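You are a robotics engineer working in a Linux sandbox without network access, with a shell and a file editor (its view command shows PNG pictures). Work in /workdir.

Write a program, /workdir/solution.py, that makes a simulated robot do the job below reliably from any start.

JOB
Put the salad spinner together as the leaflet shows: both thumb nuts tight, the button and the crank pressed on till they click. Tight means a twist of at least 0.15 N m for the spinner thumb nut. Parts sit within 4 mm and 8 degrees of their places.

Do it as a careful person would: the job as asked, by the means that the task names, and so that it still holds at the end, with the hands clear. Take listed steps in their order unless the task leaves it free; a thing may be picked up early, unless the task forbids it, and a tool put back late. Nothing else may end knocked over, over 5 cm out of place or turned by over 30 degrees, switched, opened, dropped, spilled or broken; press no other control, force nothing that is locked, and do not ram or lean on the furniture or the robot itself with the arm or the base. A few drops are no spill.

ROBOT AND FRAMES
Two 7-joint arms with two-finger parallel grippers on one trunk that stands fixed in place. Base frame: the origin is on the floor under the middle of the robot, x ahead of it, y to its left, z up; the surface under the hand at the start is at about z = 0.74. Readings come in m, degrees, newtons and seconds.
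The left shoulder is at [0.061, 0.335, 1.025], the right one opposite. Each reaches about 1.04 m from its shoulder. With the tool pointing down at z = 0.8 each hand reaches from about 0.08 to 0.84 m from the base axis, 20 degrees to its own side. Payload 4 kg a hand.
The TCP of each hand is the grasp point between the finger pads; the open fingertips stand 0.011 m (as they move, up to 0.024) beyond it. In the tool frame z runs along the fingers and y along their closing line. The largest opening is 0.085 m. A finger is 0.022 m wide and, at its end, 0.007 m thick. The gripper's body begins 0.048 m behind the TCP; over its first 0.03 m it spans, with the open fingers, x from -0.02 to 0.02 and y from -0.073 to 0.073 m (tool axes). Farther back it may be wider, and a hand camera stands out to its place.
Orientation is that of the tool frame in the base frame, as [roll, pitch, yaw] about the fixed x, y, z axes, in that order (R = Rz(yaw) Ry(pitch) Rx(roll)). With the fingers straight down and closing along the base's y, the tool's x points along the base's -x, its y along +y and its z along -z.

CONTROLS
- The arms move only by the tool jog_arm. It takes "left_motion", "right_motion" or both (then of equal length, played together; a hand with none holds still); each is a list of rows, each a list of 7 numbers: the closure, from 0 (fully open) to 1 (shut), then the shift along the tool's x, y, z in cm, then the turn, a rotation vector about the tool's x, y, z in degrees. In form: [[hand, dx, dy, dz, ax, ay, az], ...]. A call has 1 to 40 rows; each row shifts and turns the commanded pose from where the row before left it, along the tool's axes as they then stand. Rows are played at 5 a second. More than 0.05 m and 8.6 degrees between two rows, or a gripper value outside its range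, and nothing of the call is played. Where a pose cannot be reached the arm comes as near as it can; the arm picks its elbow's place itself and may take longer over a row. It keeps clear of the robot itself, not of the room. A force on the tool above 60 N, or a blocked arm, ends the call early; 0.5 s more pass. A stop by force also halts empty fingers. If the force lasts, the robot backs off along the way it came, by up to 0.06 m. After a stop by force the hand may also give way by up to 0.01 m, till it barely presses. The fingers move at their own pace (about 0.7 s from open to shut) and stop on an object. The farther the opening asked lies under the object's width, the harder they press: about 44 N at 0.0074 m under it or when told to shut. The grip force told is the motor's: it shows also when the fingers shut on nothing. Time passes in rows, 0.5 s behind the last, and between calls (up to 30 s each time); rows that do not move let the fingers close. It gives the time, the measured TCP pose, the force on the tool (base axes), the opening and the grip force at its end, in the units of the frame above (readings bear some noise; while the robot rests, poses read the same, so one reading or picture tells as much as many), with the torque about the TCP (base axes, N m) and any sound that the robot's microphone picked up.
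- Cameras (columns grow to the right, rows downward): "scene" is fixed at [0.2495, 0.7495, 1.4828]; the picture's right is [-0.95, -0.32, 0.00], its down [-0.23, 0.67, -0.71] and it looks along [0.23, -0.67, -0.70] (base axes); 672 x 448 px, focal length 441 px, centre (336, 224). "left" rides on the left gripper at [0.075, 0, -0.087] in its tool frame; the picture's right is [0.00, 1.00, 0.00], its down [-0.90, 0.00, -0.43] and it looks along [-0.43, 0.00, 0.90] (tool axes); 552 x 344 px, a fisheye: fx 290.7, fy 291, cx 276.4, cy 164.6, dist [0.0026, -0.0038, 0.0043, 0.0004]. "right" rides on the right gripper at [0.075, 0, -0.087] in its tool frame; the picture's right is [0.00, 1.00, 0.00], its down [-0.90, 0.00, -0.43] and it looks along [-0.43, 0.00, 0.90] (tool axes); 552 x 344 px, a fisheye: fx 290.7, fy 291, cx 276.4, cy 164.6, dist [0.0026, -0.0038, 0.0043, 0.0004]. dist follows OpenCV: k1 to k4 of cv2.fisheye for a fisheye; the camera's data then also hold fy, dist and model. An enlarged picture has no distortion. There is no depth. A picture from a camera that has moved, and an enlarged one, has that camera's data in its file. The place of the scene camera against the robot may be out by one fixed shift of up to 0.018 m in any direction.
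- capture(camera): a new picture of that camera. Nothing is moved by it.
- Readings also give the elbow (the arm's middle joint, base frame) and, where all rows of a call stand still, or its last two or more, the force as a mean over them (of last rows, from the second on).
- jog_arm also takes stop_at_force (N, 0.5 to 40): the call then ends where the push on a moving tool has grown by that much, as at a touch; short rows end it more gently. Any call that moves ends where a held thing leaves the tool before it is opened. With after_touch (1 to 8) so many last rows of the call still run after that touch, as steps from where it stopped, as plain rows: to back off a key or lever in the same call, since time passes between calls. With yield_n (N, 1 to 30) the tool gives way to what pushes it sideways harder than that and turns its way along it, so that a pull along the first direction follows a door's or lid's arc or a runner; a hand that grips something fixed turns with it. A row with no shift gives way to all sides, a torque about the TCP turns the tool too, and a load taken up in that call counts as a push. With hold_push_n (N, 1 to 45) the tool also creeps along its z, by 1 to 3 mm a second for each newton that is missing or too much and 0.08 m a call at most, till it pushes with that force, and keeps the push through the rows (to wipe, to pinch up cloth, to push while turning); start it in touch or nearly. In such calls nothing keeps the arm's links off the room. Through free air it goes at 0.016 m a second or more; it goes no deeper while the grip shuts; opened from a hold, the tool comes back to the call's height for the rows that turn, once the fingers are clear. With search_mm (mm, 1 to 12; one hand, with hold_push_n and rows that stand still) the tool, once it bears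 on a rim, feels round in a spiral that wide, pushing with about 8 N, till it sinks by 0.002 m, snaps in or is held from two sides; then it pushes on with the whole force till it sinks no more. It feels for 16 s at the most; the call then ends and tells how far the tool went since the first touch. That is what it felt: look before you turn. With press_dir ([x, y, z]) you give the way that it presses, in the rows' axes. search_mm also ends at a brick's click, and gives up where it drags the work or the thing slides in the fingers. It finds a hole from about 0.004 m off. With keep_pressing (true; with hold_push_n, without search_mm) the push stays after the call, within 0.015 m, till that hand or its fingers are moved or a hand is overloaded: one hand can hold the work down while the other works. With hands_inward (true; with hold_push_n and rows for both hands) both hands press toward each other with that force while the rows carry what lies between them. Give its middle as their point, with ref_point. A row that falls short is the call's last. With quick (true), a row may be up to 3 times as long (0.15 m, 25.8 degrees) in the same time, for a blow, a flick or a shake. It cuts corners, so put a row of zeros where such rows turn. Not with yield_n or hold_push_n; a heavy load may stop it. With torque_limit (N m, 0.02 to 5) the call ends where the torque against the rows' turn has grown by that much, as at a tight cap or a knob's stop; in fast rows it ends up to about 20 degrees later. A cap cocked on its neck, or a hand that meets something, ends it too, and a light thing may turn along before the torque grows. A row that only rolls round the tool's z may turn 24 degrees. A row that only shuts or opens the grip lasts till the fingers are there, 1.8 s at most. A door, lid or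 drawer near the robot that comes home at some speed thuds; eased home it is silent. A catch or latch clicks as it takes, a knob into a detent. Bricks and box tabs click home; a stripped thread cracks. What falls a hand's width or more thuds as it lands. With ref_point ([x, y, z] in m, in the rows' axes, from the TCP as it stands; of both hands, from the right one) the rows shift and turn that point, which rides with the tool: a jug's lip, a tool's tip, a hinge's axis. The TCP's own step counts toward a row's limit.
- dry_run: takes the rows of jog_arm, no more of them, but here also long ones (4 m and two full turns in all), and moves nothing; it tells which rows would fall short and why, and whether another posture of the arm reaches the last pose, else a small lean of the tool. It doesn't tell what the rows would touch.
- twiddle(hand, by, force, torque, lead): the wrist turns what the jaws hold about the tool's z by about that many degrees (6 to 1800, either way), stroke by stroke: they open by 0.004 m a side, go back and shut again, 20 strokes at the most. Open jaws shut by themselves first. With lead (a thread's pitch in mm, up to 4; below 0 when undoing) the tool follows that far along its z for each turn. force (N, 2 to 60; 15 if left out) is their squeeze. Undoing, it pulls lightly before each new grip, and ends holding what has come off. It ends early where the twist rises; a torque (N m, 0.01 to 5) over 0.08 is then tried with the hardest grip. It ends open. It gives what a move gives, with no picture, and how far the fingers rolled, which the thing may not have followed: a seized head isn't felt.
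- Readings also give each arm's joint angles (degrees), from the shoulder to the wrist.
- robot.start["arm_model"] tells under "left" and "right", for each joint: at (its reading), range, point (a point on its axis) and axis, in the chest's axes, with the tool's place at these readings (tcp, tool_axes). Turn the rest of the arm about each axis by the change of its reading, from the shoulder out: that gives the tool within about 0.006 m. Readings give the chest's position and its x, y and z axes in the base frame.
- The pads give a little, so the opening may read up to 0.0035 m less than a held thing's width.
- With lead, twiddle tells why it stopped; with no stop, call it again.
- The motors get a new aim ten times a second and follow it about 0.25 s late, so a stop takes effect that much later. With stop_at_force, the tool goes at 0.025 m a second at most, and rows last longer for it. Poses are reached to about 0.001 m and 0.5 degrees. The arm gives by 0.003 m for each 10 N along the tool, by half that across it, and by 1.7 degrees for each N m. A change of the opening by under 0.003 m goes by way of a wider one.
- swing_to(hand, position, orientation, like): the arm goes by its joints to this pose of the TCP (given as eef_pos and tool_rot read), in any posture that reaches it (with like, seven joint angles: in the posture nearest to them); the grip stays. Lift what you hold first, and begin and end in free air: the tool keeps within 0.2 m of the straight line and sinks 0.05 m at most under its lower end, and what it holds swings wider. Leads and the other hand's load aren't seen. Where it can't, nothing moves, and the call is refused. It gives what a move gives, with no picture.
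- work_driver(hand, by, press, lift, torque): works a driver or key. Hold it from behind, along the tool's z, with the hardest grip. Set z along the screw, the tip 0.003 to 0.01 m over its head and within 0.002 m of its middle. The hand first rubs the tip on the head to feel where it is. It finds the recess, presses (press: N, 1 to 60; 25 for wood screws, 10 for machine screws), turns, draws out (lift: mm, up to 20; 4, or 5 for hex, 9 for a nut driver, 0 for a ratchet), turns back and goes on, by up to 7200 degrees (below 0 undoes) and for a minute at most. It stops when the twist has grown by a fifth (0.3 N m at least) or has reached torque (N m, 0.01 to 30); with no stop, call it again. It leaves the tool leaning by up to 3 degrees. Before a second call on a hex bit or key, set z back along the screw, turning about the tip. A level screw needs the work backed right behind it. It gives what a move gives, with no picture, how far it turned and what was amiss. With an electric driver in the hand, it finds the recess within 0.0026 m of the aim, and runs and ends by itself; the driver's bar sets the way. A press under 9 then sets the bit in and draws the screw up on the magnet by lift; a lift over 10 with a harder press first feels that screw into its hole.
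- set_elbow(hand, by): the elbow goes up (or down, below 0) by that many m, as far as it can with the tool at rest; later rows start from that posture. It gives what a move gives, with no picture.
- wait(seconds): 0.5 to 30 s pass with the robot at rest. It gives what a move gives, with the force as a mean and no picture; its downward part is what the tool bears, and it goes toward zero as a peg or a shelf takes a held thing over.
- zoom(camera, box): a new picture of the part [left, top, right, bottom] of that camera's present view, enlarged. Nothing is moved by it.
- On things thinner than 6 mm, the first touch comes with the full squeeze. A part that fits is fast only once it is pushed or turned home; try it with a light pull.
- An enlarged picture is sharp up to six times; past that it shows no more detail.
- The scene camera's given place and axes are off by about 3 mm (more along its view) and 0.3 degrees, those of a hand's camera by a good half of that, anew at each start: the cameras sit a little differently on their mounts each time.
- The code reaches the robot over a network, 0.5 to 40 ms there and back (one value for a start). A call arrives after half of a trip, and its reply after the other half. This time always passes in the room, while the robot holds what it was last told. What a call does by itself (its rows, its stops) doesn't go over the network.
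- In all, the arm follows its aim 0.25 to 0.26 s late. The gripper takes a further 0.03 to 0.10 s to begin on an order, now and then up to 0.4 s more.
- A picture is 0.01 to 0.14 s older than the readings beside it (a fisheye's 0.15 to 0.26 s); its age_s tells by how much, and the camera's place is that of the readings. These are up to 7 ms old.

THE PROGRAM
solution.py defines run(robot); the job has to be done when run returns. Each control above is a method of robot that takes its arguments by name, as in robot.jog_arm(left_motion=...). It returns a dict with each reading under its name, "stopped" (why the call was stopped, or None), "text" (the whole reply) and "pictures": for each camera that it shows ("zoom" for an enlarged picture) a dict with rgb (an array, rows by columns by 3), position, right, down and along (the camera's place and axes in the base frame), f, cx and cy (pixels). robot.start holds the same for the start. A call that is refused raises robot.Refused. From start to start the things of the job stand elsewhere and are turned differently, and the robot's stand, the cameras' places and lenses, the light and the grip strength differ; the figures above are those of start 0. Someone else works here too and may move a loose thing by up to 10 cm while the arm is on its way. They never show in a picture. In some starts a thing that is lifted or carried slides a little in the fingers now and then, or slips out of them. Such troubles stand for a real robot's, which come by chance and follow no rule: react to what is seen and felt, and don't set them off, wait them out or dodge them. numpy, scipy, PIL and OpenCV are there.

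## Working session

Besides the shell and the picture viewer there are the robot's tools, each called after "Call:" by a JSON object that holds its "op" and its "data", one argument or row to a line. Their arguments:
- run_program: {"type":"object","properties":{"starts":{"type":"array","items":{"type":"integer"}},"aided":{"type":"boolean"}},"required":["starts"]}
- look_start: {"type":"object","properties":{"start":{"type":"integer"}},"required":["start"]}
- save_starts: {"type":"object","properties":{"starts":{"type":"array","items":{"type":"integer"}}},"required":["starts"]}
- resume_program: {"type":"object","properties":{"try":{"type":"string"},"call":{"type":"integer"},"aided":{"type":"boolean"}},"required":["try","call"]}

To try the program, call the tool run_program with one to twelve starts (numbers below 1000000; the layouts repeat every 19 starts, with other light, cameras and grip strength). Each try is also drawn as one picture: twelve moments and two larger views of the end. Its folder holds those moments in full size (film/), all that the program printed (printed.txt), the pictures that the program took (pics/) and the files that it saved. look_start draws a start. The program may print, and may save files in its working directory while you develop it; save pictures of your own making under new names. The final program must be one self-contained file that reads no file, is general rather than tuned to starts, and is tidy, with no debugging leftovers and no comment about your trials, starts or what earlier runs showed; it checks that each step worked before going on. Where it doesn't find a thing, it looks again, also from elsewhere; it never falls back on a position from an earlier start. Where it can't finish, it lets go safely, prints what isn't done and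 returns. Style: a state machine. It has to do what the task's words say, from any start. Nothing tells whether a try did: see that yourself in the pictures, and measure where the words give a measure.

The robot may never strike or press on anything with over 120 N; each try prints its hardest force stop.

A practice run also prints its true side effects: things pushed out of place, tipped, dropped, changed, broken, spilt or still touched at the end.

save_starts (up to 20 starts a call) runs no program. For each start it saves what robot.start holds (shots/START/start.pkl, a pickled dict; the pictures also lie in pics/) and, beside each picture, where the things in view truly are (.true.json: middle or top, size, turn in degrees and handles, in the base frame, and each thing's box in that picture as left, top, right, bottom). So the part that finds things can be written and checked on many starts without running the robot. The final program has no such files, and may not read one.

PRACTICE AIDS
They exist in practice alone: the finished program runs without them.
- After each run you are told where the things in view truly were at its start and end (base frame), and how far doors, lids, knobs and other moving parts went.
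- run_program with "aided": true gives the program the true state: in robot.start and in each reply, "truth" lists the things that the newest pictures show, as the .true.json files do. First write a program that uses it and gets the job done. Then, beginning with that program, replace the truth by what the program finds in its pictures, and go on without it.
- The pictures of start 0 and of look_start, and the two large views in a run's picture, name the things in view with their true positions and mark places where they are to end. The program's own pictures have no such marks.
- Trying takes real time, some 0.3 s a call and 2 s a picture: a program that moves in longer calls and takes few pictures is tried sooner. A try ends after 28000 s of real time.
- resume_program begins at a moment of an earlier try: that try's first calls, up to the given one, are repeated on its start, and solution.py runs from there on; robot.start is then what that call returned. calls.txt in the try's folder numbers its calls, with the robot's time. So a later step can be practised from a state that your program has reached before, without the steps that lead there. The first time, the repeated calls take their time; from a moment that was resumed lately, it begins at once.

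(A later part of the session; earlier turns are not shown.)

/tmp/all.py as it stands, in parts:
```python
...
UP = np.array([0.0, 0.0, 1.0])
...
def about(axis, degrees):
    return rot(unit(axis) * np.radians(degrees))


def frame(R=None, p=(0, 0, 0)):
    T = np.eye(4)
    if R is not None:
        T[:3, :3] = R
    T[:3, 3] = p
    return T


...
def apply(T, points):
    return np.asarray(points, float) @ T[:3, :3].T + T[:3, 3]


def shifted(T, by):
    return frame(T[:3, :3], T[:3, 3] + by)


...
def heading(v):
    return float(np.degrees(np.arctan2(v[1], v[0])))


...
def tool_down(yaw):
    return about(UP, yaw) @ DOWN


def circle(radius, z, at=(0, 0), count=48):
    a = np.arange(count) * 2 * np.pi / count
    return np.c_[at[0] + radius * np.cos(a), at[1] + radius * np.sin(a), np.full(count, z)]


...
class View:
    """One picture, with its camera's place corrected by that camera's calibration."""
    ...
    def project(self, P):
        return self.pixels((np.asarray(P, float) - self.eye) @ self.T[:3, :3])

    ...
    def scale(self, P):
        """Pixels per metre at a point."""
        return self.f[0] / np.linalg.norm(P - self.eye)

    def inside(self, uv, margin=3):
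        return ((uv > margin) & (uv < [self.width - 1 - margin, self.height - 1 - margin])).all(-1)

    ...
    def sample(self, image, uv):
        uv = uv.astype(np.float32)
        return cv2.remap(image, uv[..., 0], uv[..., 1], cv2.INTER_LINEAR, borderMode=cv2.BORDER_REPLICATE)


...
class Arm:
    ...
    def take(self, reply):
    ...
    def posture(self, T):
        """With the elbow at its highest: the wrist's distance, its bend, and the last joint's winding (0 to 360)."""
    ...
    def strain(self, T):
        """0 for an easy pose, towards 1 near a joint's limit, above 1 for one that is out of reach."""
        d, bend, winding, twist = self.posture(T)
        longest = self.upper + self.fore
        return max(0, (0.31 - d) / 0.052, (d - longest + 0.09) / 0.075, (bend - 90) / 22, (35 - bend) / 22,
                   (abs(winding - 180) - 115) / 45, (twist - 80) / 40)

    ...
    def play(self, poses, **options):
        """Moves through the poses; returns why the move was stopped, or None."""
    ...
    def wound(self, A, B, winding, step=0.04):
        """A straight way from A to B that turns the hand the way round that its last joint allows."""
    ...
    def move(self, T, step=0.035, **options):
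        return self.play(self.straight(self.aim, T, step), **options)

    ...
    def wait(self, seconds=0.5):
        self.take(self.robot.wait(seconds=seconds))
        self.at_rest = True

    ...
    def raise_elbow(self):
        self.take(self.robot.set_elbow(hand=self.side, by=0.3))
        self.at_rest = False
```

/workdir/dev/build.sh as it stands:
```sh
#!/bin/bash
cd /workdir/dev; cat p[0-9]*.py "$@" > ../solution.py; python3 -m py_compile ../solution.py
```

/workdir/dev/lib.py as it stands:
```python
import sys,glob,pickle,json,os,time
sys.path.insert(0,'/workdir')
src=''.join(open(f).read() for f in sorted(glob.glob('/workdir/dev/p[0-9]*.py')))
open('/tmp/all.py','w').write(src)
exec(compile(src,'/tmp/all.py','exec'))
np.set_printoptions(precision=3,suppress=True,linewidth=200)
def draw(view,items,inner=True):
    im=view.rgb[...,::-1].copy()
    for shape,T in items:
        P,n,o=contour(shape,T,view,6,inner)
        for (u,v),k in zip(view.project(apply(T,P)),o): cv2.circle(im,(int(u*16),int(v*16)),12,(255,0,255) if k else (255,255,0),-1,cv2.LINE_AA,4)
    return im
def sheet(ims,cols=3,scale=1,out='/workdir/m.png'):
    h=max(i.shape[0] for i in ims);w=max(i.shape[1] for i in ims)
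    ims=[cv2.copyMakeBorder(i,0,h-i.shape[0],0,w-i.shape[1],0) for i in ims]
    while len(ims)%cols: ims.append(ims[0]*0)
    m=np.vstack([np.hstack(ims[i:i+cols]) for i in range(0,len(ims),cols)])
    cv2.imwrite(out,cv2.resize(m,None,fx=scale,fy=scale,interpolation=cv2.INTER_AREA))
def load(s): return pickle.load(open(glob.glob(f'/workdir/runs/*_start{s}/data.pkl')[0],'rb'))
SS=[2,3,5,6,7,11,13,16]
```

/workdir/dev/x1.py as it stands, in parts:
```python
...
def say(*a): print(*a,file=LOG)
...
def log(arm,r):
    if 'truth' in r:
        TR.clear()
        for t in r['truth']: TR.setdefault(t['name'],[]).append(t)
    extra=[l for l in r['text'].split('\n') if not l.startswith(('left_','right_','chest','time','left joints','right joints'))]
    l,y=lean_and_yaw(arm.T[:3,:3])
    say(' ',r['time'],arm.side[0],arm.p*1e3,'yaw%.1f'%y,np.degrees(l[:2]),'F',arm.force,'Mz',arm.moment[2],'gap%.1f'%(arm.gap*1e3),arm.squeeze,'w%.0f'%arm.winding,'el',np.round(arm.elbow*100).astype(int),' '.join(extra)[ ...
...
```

View /workdir/m.png

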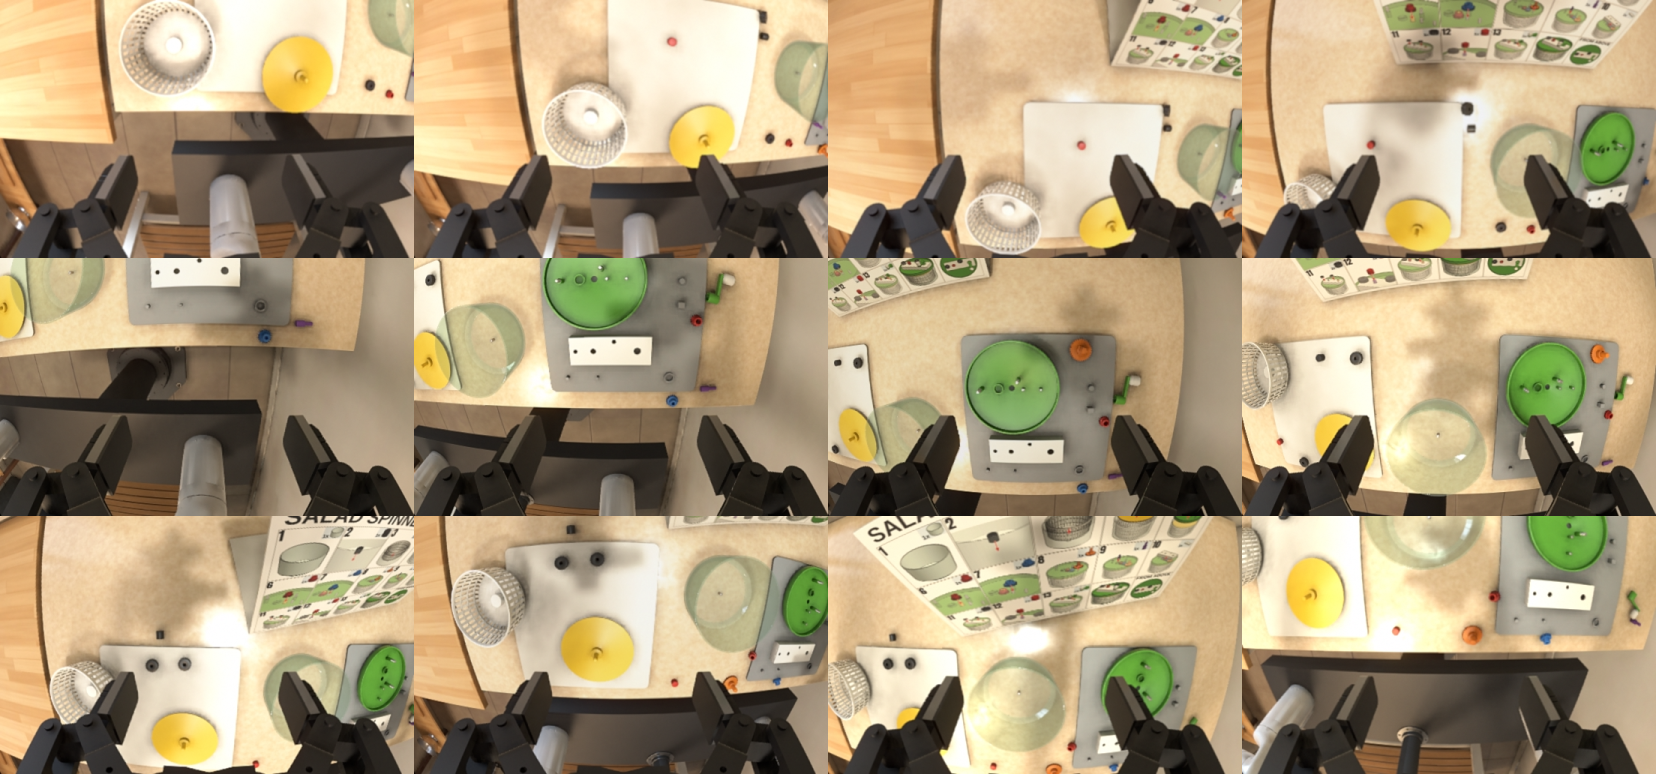

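```bash
cd /workdir/dev; python3 - <<'E'
from lib import *
order=['pivot bush','spinner thumb nut','brake button','red pinion','blue idler gear','orange crank gear','brake plunger','spinner crank','gear cover','spinner basket','spinner bowl']
ims=[]
for s in (3,5,6,11,13,16):
    d=load(s)
    for n in order:
        l=[g for t,g in d['looks'] if t['name']==n]; ims.append(cv2.resize(l[-1][0][3]['rgb'][...,::-1],(150,150),interpolation=cv2.INTER_AREA))
sheet(ims,11,1)
E
```

```text
(no output)
```

View /workdir/m.png

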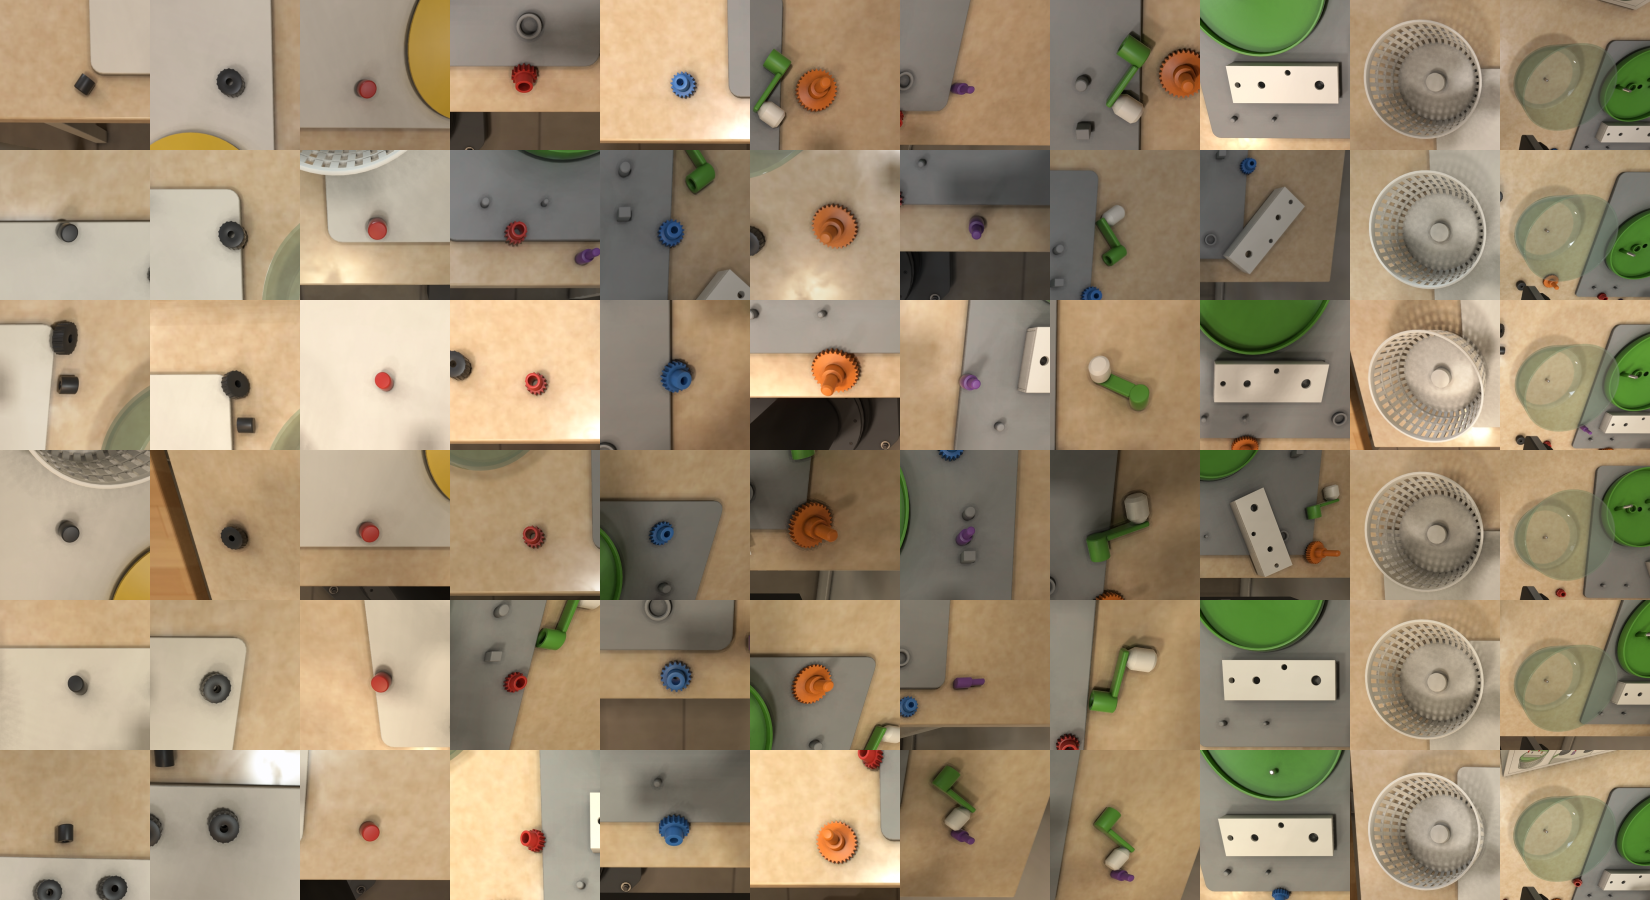

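```bash
cd /workdir/dev; python3 - <<'E'
from lib import *
import matplotlib; 
E
python3 - <<'E'
from lib import *
col={'pivot bush':(0,0,0),'spinner thumb nut':(60,60,60),'brake button':(0,0,255),'red pinion':(80,80,200),'blue idler gear':(255,0,0),'orange crank gear':(0,128,255),'brake plunger':(200,0,160),'drive disc':(0,200,220),'spinner lid':(0,160,0),'spinner bowl':(180,220,120),'bg':(190,190,190)}
im=np.full((700,900,3),255,np.uint8); im2=im.copy()
pts={k:[] for k in col}
for s in SS:
    d=load(s)
    for t,g in d['looks']:
        for _,_,_,p in g:
            v=View(p); P=np.array(t['centre']); n=t['name']
            if n in col:
                r={'drive disc':.06,'spinner lid':.07,'spinner bowl':.06,'orange crank gear':.009,'brake plunger':.003}.get(n,.0055)*v.scale(P)
                q=v.project(P)+(np.random.rand(80,2)-.5)*r*1.5; pts[n].append(v.sample(v.smooth,q[None])[0])
            if n in('pivot bush','spinner thumb nut','spinner basket'): pts['bg'].append(v.smooth.reshape(-1,3)[np.random.randint(0,v.width*v.height,300)])
    for k in (1,2):
        v=View(d['survey'][k][3]); pts['bg'].append(v.smooth[:200,:100].reshape(-1,3)[::40])
for n in ['bg']+list(col)[:-1]:
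    X=np.vstack(pts[n]); h=cv2.cvtColor(X[None]/255,cv2.COLOR_RGB2HSV)[0]
    print(n,np.percentile((h[:,0]+60)%360-60,[2,50,98]).round(),np.percentile(h[:,1],[2,10,50,98]).round(2),np.percentile(h[:,2],[2,50,98]).round(2))
    for a,b,c in h:
        cv2.circle(im,(int(((a+30)%360)*2.5),int(690-b*680)),1,col[n],-1)
        if (a+30)%360<100: cv2.circle(im2,(int(((a+30)%360)*9),int(690-b*680)),1,col[n],-1)
sheet([im,im2],2,.8)
E
```

```text
bg [28. 34. 59.] [0.11 0.15 0.34 0.55] [0.27 0.75 1.  ]
pivot bush [-1. 35. 78.] [0.02 0.03 0.09 0.33] [0.15 0.26 0.42]
spinner thumb nut [13. 34. 71.] [0.03 0.06 0.2  0.59] [0.01 0.21 0.38]
brake button [1. 5. 8.] [0.5  0.56 0.64 0.76] [0.44 0.7  0.85]
red pinion [-0.  6. 33.] [0.08 0.4  0.71 0.91] [0.11 0.41 0.89]
blue idler gear [208. 213. 226.] [0.12 0.44 0.59 0.9 ] [0.11 0.46 0.75]
orange crank gear [20. 24. 26.] [0.56 0.67 0.81 0.9 ] [0.32 0.59 0.85]
brake plunger [-59.  16. 299.] [0.31 0.36 0.42 0.52] [0.17 0.29 0.49]
drive disc [40. 43. 46.] [0.59 0.65 0.74 0.81] [0.46 0.74 0.96]
spinner lid [ 85.  97. 113.] [0.27 0.35 0.52 0.71] [0.22 0.5  0.71]
spinner bowl [36. 42. 58.] [0.19 0.22 0.28 0.34] [0.44 0.63 0.77]Traceback (most recent call last):
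  File "<stdin>", line 2, in <module>
ModuleNotFoundError: No module named 'matplotlib'
```

View /workdir/m.png

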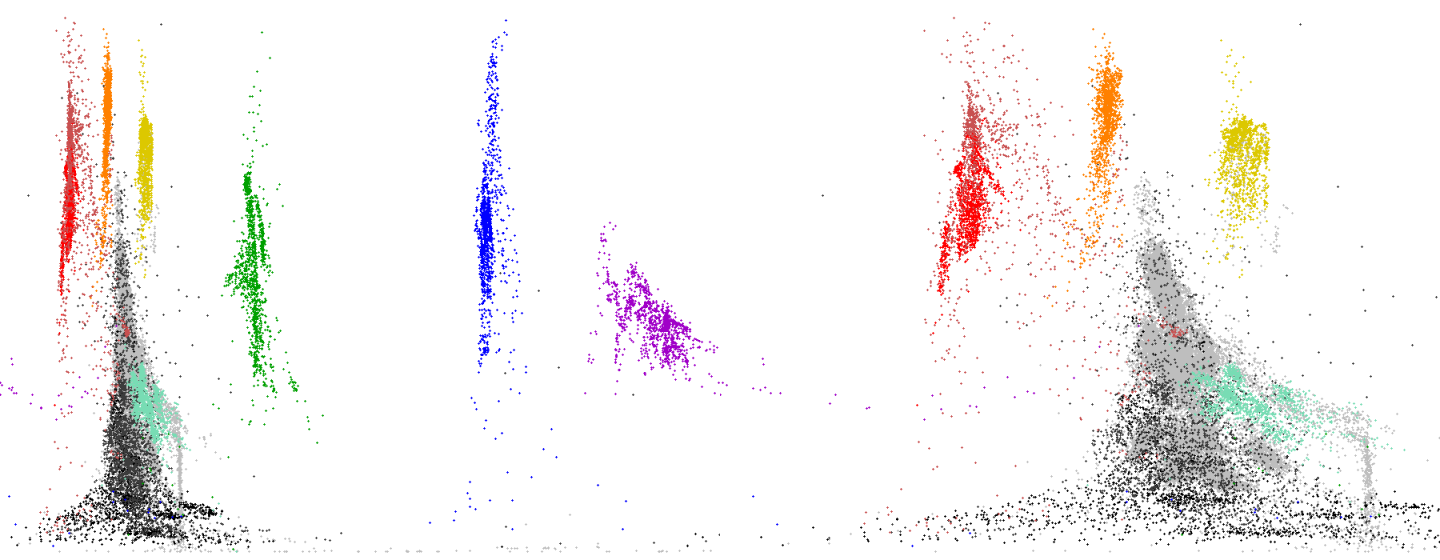

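```bash
cd /workdir/dev; python3 - <<'E'
from lib import *
for s in range(19):
    st=pickle.load(open(f'../shots/{s}/start.pkl','rb')); o=[]
    for c in ('left','right'):
        h=cv2.cvtColor(st['pictures'][c]['rgb'][:110].astype(np.float32)/255,cv2.COLOR_RGB2HSV).reshape(-1,3)
        h=h[(h[:,1]>.22)&(h[:,1]<.55)&(h[:,0]<50)&(h[:,2]<.97)&(h[:,2]>.5)]; o.append(np.median(h,0)[:2].round(2))
    print(s,*o,end=' | ')
xs=np.arange(.85,.15,-.002); ys=np.arange(.7,-.75,-.002); G=np.stack([*np.meshgrid(xs,ys,indexing='ij'),np.full((len(xs),len(ys)),.748)],-1)
ims=[]
for s in (3,5,11,16):
    d=load(s); acc=0;w=0
    for k,(_,T,g,p) in enumerate(d['survey']):
        v=View(p); uv=v.project(G); ok=v.inside(uv)&((uv[...,1]<200)|((abs(uv[...,0]-276)<75)&(uv[...,1]<320))); ww=ok*(1/np.linalg.norm(G-v.eye,axis=-1))**16
        acc=acc+v.sample(v.rgb,uv)*ww[...,None]; w=w+ww
    ims.append((acc/(w[...,None]+1e-9)).astype(np.uint8)[...,::-1])
sheet(ims,2,1.1)
E
```

```text
0 [34.67  0.29] [31.71  0.31] | 1 [33.24  0.34] [33.04  0.31] | 2 [30.86  0.33] [36.73  0.28] | 3 [31.76  0.33] [32.05  0.37] | 4 [33.08  0.34] [34.74  0.32] | 5 [34.74  0.31] [34.8  0.3] | 6 [34.09  0.28] [31.76  0.37] | 7 [43.64  0.28] [36.82  0.31] | 8 [32.38  0.38] [34.05  0.37] | 9 [34.55  0.3 ] [34.69  0.29] | 10 [34.29  0.32] [33.43  0.33] | 11 [33.33  0.35] [34.93  0.32] | 12 [33.4   0.31] [37.39  0.33] | 13 [39.17  0.3 ] [34.67  0.36] | 14 [39.68  0.28] [34.19  0.29] | 15 [34.29  0.31] [32.57  0.33] | 16 [33.95  0.33] [35.41  0.25] | 17 [36.    0.27] [35.36  0.28] | 18 [36.16  0.31] [38.57  0.33] | 
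```

View /workdir/m.png

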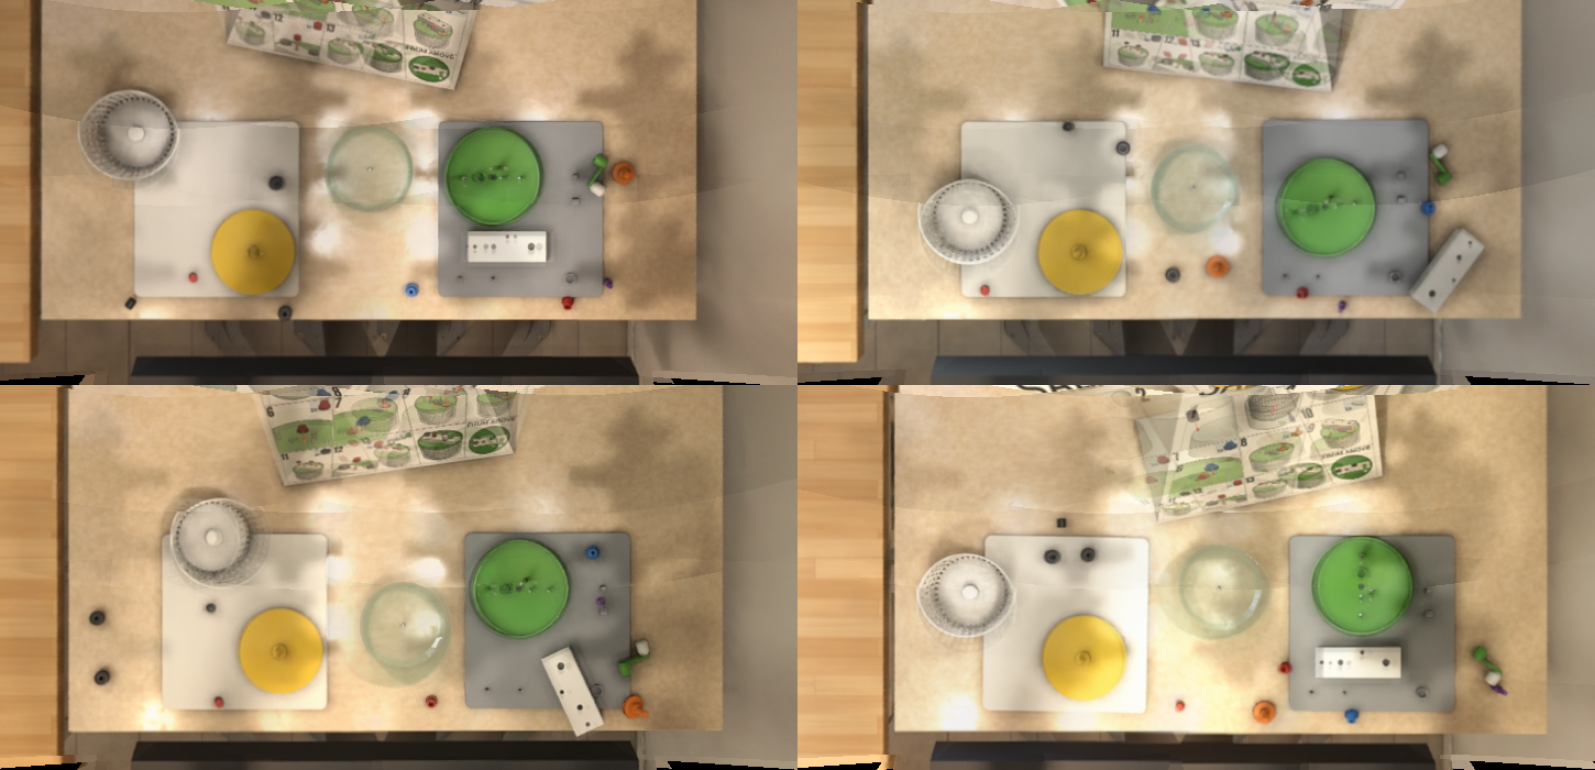

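```bash
cd /workdir/dev; cat > x8.py <<'E'
def run(robot):
    L,R=Arm(robot,'left',lambda a,r:0),Arm(robot,'right',lambda a,r:0)
    def go(a,T): a.play(a.wound(a.aim,T,a.winding,.048))
    go(R,frame(tool_down(180),[.35,-.34,1.06])); R.raise_elbow(); go(L,frame(tool_down(180),[.4,.3,1.06])); L.raise_elbow()
    rng=np.random.default_rng(1)
    e=lambda a,T:np.r_[(a.p-T[:3,3])*1e3]
    for k in range(8):
        T=frame(tool_down(rng.uniform(90,240)),[rng.uniform(.38,.56),rng.uniform(-.05,.15),.92]); o=[]
        go(L,shifted(T,[0,0,.05])); L.move(shifted(T,[0,0,.012]),.015); o.append(e(L,shifted(T,[0,0,.012])))
        for z in (.008,.004,0):
            miss=-o[-1]*1e-3; miss[2]=-.004
            L.move(shifted(L.aim,miss*[1,1,1] if k%2 else miss*[.6,.6,1]),.002); o.append(e(L,shifted(T,[0,0,z])))
        L.move(shifted(L.aim,[0,0,-.004]),.0012,stop_at_force=5); o.append(e(L,shifted(T,[0,0,-.004])))
        L.move(shifted(L.aim,[0,0,-.012]),.0015,stop_at_force=5); o.append(e(L,shifted(T,[0,0,-.016]))); L.wait(); o.append(e(L,shifted(T,[0,0,-.016])))
        say(k,*[x[:2] for x in o],o[-1][2].round(1))
    L.log=R.log=log
    say('UNREACH'); A=frame(tool_down(180),[.5,.5,1.2]); go(L,A); L.move(shifted(A,[.3,0,0])); L.move(A); L.aim=L.T; go(L,frame(tool_down(90),[.42,.3,1.1]))
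    for bx,by in ((.384,-.075),(.55,.1)):
        lid=frame(about(UP,-90),[bx,by,.833+.07]); d=lid[:3,:3]@[-np.sin(np.radians(60)),0,-.5]; y=lid[:3,1]
        for sg in (1,):
            H=frame(np.c_[np.cross(sg*y,d),sg*y,d],apply(lid,[.062,0,.030])-d*.02); say('HOLD',H[:3,0],np.round(R.posture(H),2),R.strain(H))
            if H[2,0]>0: H=H@frame(about(UP,180)); say('HOLD',H[:3,0],np.round(R.posture(H),2),R.strain(H))
        R.closure=1-.052/.085; go(R,shifted(H,[0,0,.06])); R.move(H)
        L.closure=1-.031/.085; P=apply(lid,[.013,.017,.064]); b=heading(P-L.shoulder)
        go(L,frame(tool_down(b+180),P+[0,0,.05])); L.move(shifted(L.aim,[0,0,-.05]))
        for w0,w1 in ((180,290),(290,70),(70,180)): L.play([frame(tool_down(b+w),P) for w in np.linspace(w0,w1,11)[1:]]); log(R,R.take(L.reply)) if 0 else R.take(L.reply)
        go(L,frame(tool_down(90),[.42,.36,1.1])); go(R,frame(tool_down(180),[.35,-.34,1.1])); R.raise_elbow()
E
./build.sh x1.py x8.py
```

```text
(no output)
```

Call:
{"op": "run_program", "data": {
  "starts": [0]
}}

```text
start 0: the program ran to its end; ended at 161 s after 92 calls; force stops 0; side effects: none; picture: runs/014_start0/film.png
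truly, at the start (base frame, m): spinner bowl middle [0.384, -0.075, 0.79], turned 1.0 degrees; pivot bush middle [0.398, 0.403, 0.748], turned 71.0 degrees; spinner basket middle [0.615, 0.295, 0.787], turned 162.0 degrees; drive disc middle [0.377, 0.146, 0.769], turned 10.0 degrees; spinner lid middle [0.531, -0.295, 0.771], turned -90.0 degrees; red pinion middle [0.304, -0.538, 0.748], turned 22.0 degrees; blue idler gear middle [0.387, -0.219, 0.756], turned 62.0 degrees; orange crank gear middle [0.365, -0.492, 0.768], turned -144.0 degrees; brake plunger middle [0.573, -0.469, 0.766], turned -123.0 degrees; gear cover middle [0.405, -0.321, 0.759], turned -90.0 degrees; spinner thumb nut middle [0.366, 0.451, 0.747], turned 90.0 degrees; spinner thumb nut middle [0.43, 0.308, 0.755], turned -13.0 degrees; brake button middle [0.496, 0.292, 0.755], turned -62.0 degrees; spinner crank middle [0.493, -0.524, 0.757], turned 169.0 degrees; grey salad spinner board middle [0.471, -0.345, 0.752], turned -90.0 degrees; white salad spinner board middle [0.471, 0.205, 0.744], turned -90.0 degrees
truly, at the end (base frame, m): spinner bowl middle [0.384, -0.075, 0.79], turned 1.0 degrees; pivot bush middle [0.398, 0.403, 0.748], turned 71.0 degrees; spinner basket middle [0.615, 0.295, 0.787], turned 162.0 degrees; drive disc middle [0.377, 0.146, 0.769], turned 10.0 degrees; spinner lid middle [0.531, -0.295, 0.771], turned -90.0 degrees; red pinion middle [0.304, -0.538, 0.748], turned 22.0 degrees; blue idler gear middle [0.387, -0.219, 0.756], turned 62.0 degrees; orange crank gear middle [0.365, -0.492, 0.768], turned -144.0 degrees; brake plunger middle [0.573, -0.469, 0.766], turned -123.0 degrees; gear cover middle [0.405, -0.321, 0.759], turned -90.0 degrees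; spinner thumb nut middle [0.366, 0.451, 0.747], turned 90.0 degrees; spinner thumb nut middle [0.43, 0.308, 0.755], turned -13.0 degrees; brake button middle [0.496, 0.292, 0.755], turned -62.0 degrees; spinner crank middle [0.493, -0.524, 0.757], turned 169.0 degrees; grey salad spinner board middle [0.471, -0.345, 0.752], turned -90.0 degrees; white salad spinner board middle [0.471, 0.205, 0.744], turned -90.0 degrees
```

```bash
cd /workdir; cut -c1-400 runs/014_start0/log.txt | sed 's/F \[[^]]*\] Mz [-0-9.]* gap[0-9.]* [0-9.]*//'
```

```text
0 [ 1. -0.] [-0.3  0.2] [0.5 0.5] [-0.2  0.2] [-0.4 -0. ] [-0.3  0.5] [-0.3 -0. ] -0.1
1 [0.3 0.7] [ 0.8 -0.6] [-0.9  0.2] [ 1.  -0.4] [0.4 0.8] [ 0.5 -0.2] [ 0.6 -0.2] -0.1
2 [ 0.1 -0.3] [0.3 1. ] [0.3 0.2] [ 0.4 -0. ] [ 0.2 -0.1] [-0.4  0.1] [-0.3  0.1] 0.4
3 [0.6 0.6] [-0.2 -0.4] [ 0.6 -0.2] [-0.4  0.2] [-0.6  0.1] [-0.2  0.4] [-0.2  0.3] 0.8
4 [0.6 0.7] [ 0.3 -0.2] [-0.1  0.1] [ 0.3 -0.3] [0.6 0.6] [-0.   0.1] [0.1 0.1] 1.2
5 [1.4 0.2] [-0.4  0.7] [ 0.1 -0.2] [-0.1  0.4] [-0.5  0.1] [-0.5 -0.1] [-0.5 -0.1] 2.3
6 [-0.   1.3] [0.6 0.4] [-0.  -0.3] [ 0.1 -0.3] [ 0.1 -0.9] [-0.5 -0.8] [-0.1 -0.5] 2.6
7 [-0.2  1.1] [0.3 0.2] [ 0.7 -0.3] [-0.8 -0.8] [ 0.2 -0.6] [-0.1 -0.5] [-0.1 -0.6] 2.9
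UNREACH
  105.8 l [ 498.8  500.8 1204.5] yaw180.0 [-0.2 -0.2]  w156 el [ 22  39 141] 
  107.0 l [ 557.9  499.8 1201.6] yaw179.9 [-0.  -0.1]  w161 el [ 29  42 137] left hand out of reach, approached as far as the arm can: row 2 (row 2: joint 6 at its end (1 is at the shoulder); short by 0.009 m and 0.0 degrees)
  109.3 l [ 258.   500.  1199.5] yaw179.9 [-0.1 -0.3]  w140 el [  2  31 144] 
  112.4 l [ 420.4  300.6 1099.4] yaw90.2 [0.3 0.3]  w97 el [ 11  34 144] 
HOLD [-0.   0.5  0.9] [  0.3  68.2 335.9  64.3] 0.9084314975733908
HOLD [ 0.  -0.5 -0.9] [  0.3  68.2 155.9  64.3] 0
  115.8 r [ 384.6 -154.4 1002.1] yaw90.1 [60.   0.1]  w138 el [ 20 -45 141] 
  116.7 r [ 383.9 -155.1  941.9] yaw90.2 [60.5  0.2]  w147 el [ 24 -49 137] 
  119.2 l [ 402.3  -87.  1014.3] yaw129.0 [0.2 0. ]  w185 el [ 24  17 138] 
  120.1 l [402.2 -86.1 964.6] yaw129.0 [ 0.1 -0. ]  w186 el [ 25  17 137] 
  122.6 l [401.9 -86.4 966.2] yaw-121.1 [ 0.1 -0.1]  w284 el [ 20  13 137] 
  122.6 r [ 383.9 -154.7  941.8] yaw90.1 [60.2  0.1]  w147 el [ 24 -48 137] 
  127.3 l [401.3 -87.  965.7] yaw18.9 [-0.   0.1]  w102 el [ 37  23 129] 
  127.3 r [ 383.9 -154.7  941.8] yaw90.1 [60.2  0.1]  w147 el [ 24 -48 137] 
  130.0 l [401.9 -87.1 965.7] yaw128.8 [0.2 0.1]  w200 el [ 31  21 134] 
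  130.0 r [ 383.9 -154.7  941.8] yaw90.1 [60.2  0.1]  w147 el [ 24 -48 137] 
  133.4 l [ 420.2  361.6 1099.3] yaw90.2 [ 0.2 -0.1]  w103 el [ 11  43 143] 
  136.7 r [ 349.7 -340.1 1099. ] yaw-179.9 [-0.1 -0.2]  w185 el [  4 -32 144] 
  137.5 r [ 349.7 -339.9 1098.5] yaw180.0 [-0.1 -0.1]  w185 el [  4 -32 144] right hand out of reach, approached as far as the arm can: row 1
HOLD [-0.   0.5  0.9] [  0.5  61.8 311.4  75.3] 0.3647557280007883
HOLD [ 0.  -0.5 -0.9] [  0.5  61.8 131.4  75.3] 0
  140.9 r [ 550.3   20.4 1002. ] yaw89.7 [60.1  0.1]  w110 el [ 34 -40 133] 
  141.9 r [550.1  20.8 942.9] yaw90.0 [60.2  0.1]  w118 el [ 37 -41 129] 
  144.2 l [ 568.8   87.4 1015.6] yaw154.0 [0.2 0.2]  w190 el [ 32  28 135] 
  145.3 l [569.1  88.4 965.8] yaw154.1 [ 0.1 -0. ]  w191 el [ 33  28 134] 
  147.8 l [568.4  88.3 966.9] yaw-95.8 [ 0. -0.]  w290 el [ 30  23 136] 
  147.8 r [550.   20.4 942.3] yaw89.9 [60.  0.]  w117 el [ 37 -41 130] 
  151.8 l [567.6  88.1 965.5] yaw43.9 [-0.  -0.1]  w98 el [ 39  35 128] 
  151.8 r [550.   20.4 942.3] yaw89.9 [60.  0.]  w117 el [ 37 -41 130] 
  154.3 l [568.   88.3 966.6] yaw154.2 [0.4 0. ]  w198 el [ 35  31 133] 
  154.3 r [550.   20.3 942.2] yaw89.9 [60.  0.]  w117 el [ 37 -41 130] 
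  156.9 l [ 419.6  360.7 1101.1] yaw90.1 [ 0. -0.]  w110 el [ 13  47 142] 
  160.2 r [ 349.5 -341.2 1098.9] yaw179.9 [ 0.2 -0. ]  w185 el [  4 -32 145] 
  161.0 r [ 349.4 -340.2 1099. ] yaw179.9 [ 0.1 -0. ]  w185 el [  4 -32 145] right hand out of reach, approached as far as the arm can: row 1
```

```bash
cd /workdir/dev; python3 - <<'E'
from lib import *
ims=[]
for s,n in ((3,'pivot bush'),(6,'pivot bush'),(16,'pivot bush'),(6,'spinner thumb nut')):
    for _,_,_,p in [g for t,g in load(s)['looks'] if t['name']==n][-1]:
        t=[t for t,g in load(s)['looks'] if t['name']==n][-1]; u,v=View(p).project(np.array(t['centre'])).astype(int)
        ims.append(cv2.resize((np.sqrt(p['rgb'][v-75:v+75,u-75:u+75,::-1]/255)*255).astype(np.uint8),(200,200)))
top=np.hstack(ims)
out=[]
for s,z in ((5,.748),(5,.764),(7,.748),(7,.764)):
    d=load(s); b=d['truth']['grey salad spinner board'][0]; B=frame(about(UP,b['yaw']),[*b['centre'][:2],0])
    xs=np.arange(-.16,.16,.0008); ys=np.arange(.17,-.17,-.0008); G=apply(B,np.stack([*np.meshgrid(xs,ys),np.full((len(ys),len(xs)),z)],-1)); acc=0;w=0
    for k,(_,T,g,p) in enumerate(d['survey']):
        v=View(p); uv=v.project(G); ok=v.inside(uv)&((uv[...,1]<200)|((abs(uv[...,0]-276)<75)&(uv[...,1]<320))); ww=ok*(1/np.linalg.norm(G-v.eye,axis=-1))**8
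        acc=acc+v.sample(v.rgb,uv)*ww[...,None]; w=w+ww
    im=(acc/(w[...,None]+1e-9)).astype(np.uint8)[...,::-1].copy(); out.append(im[:,:400])
    for x in range(-150,151,50):
        for y in range(-150,151,50): cv2.circle(im,(int((x+160)/.8),int((170-y)/.8)),1,(255,0,255),-1)
cv2.imwrite('../m.png',np.vstack([top,np.hstack(out)]))
E
```

```text
(no output)
```

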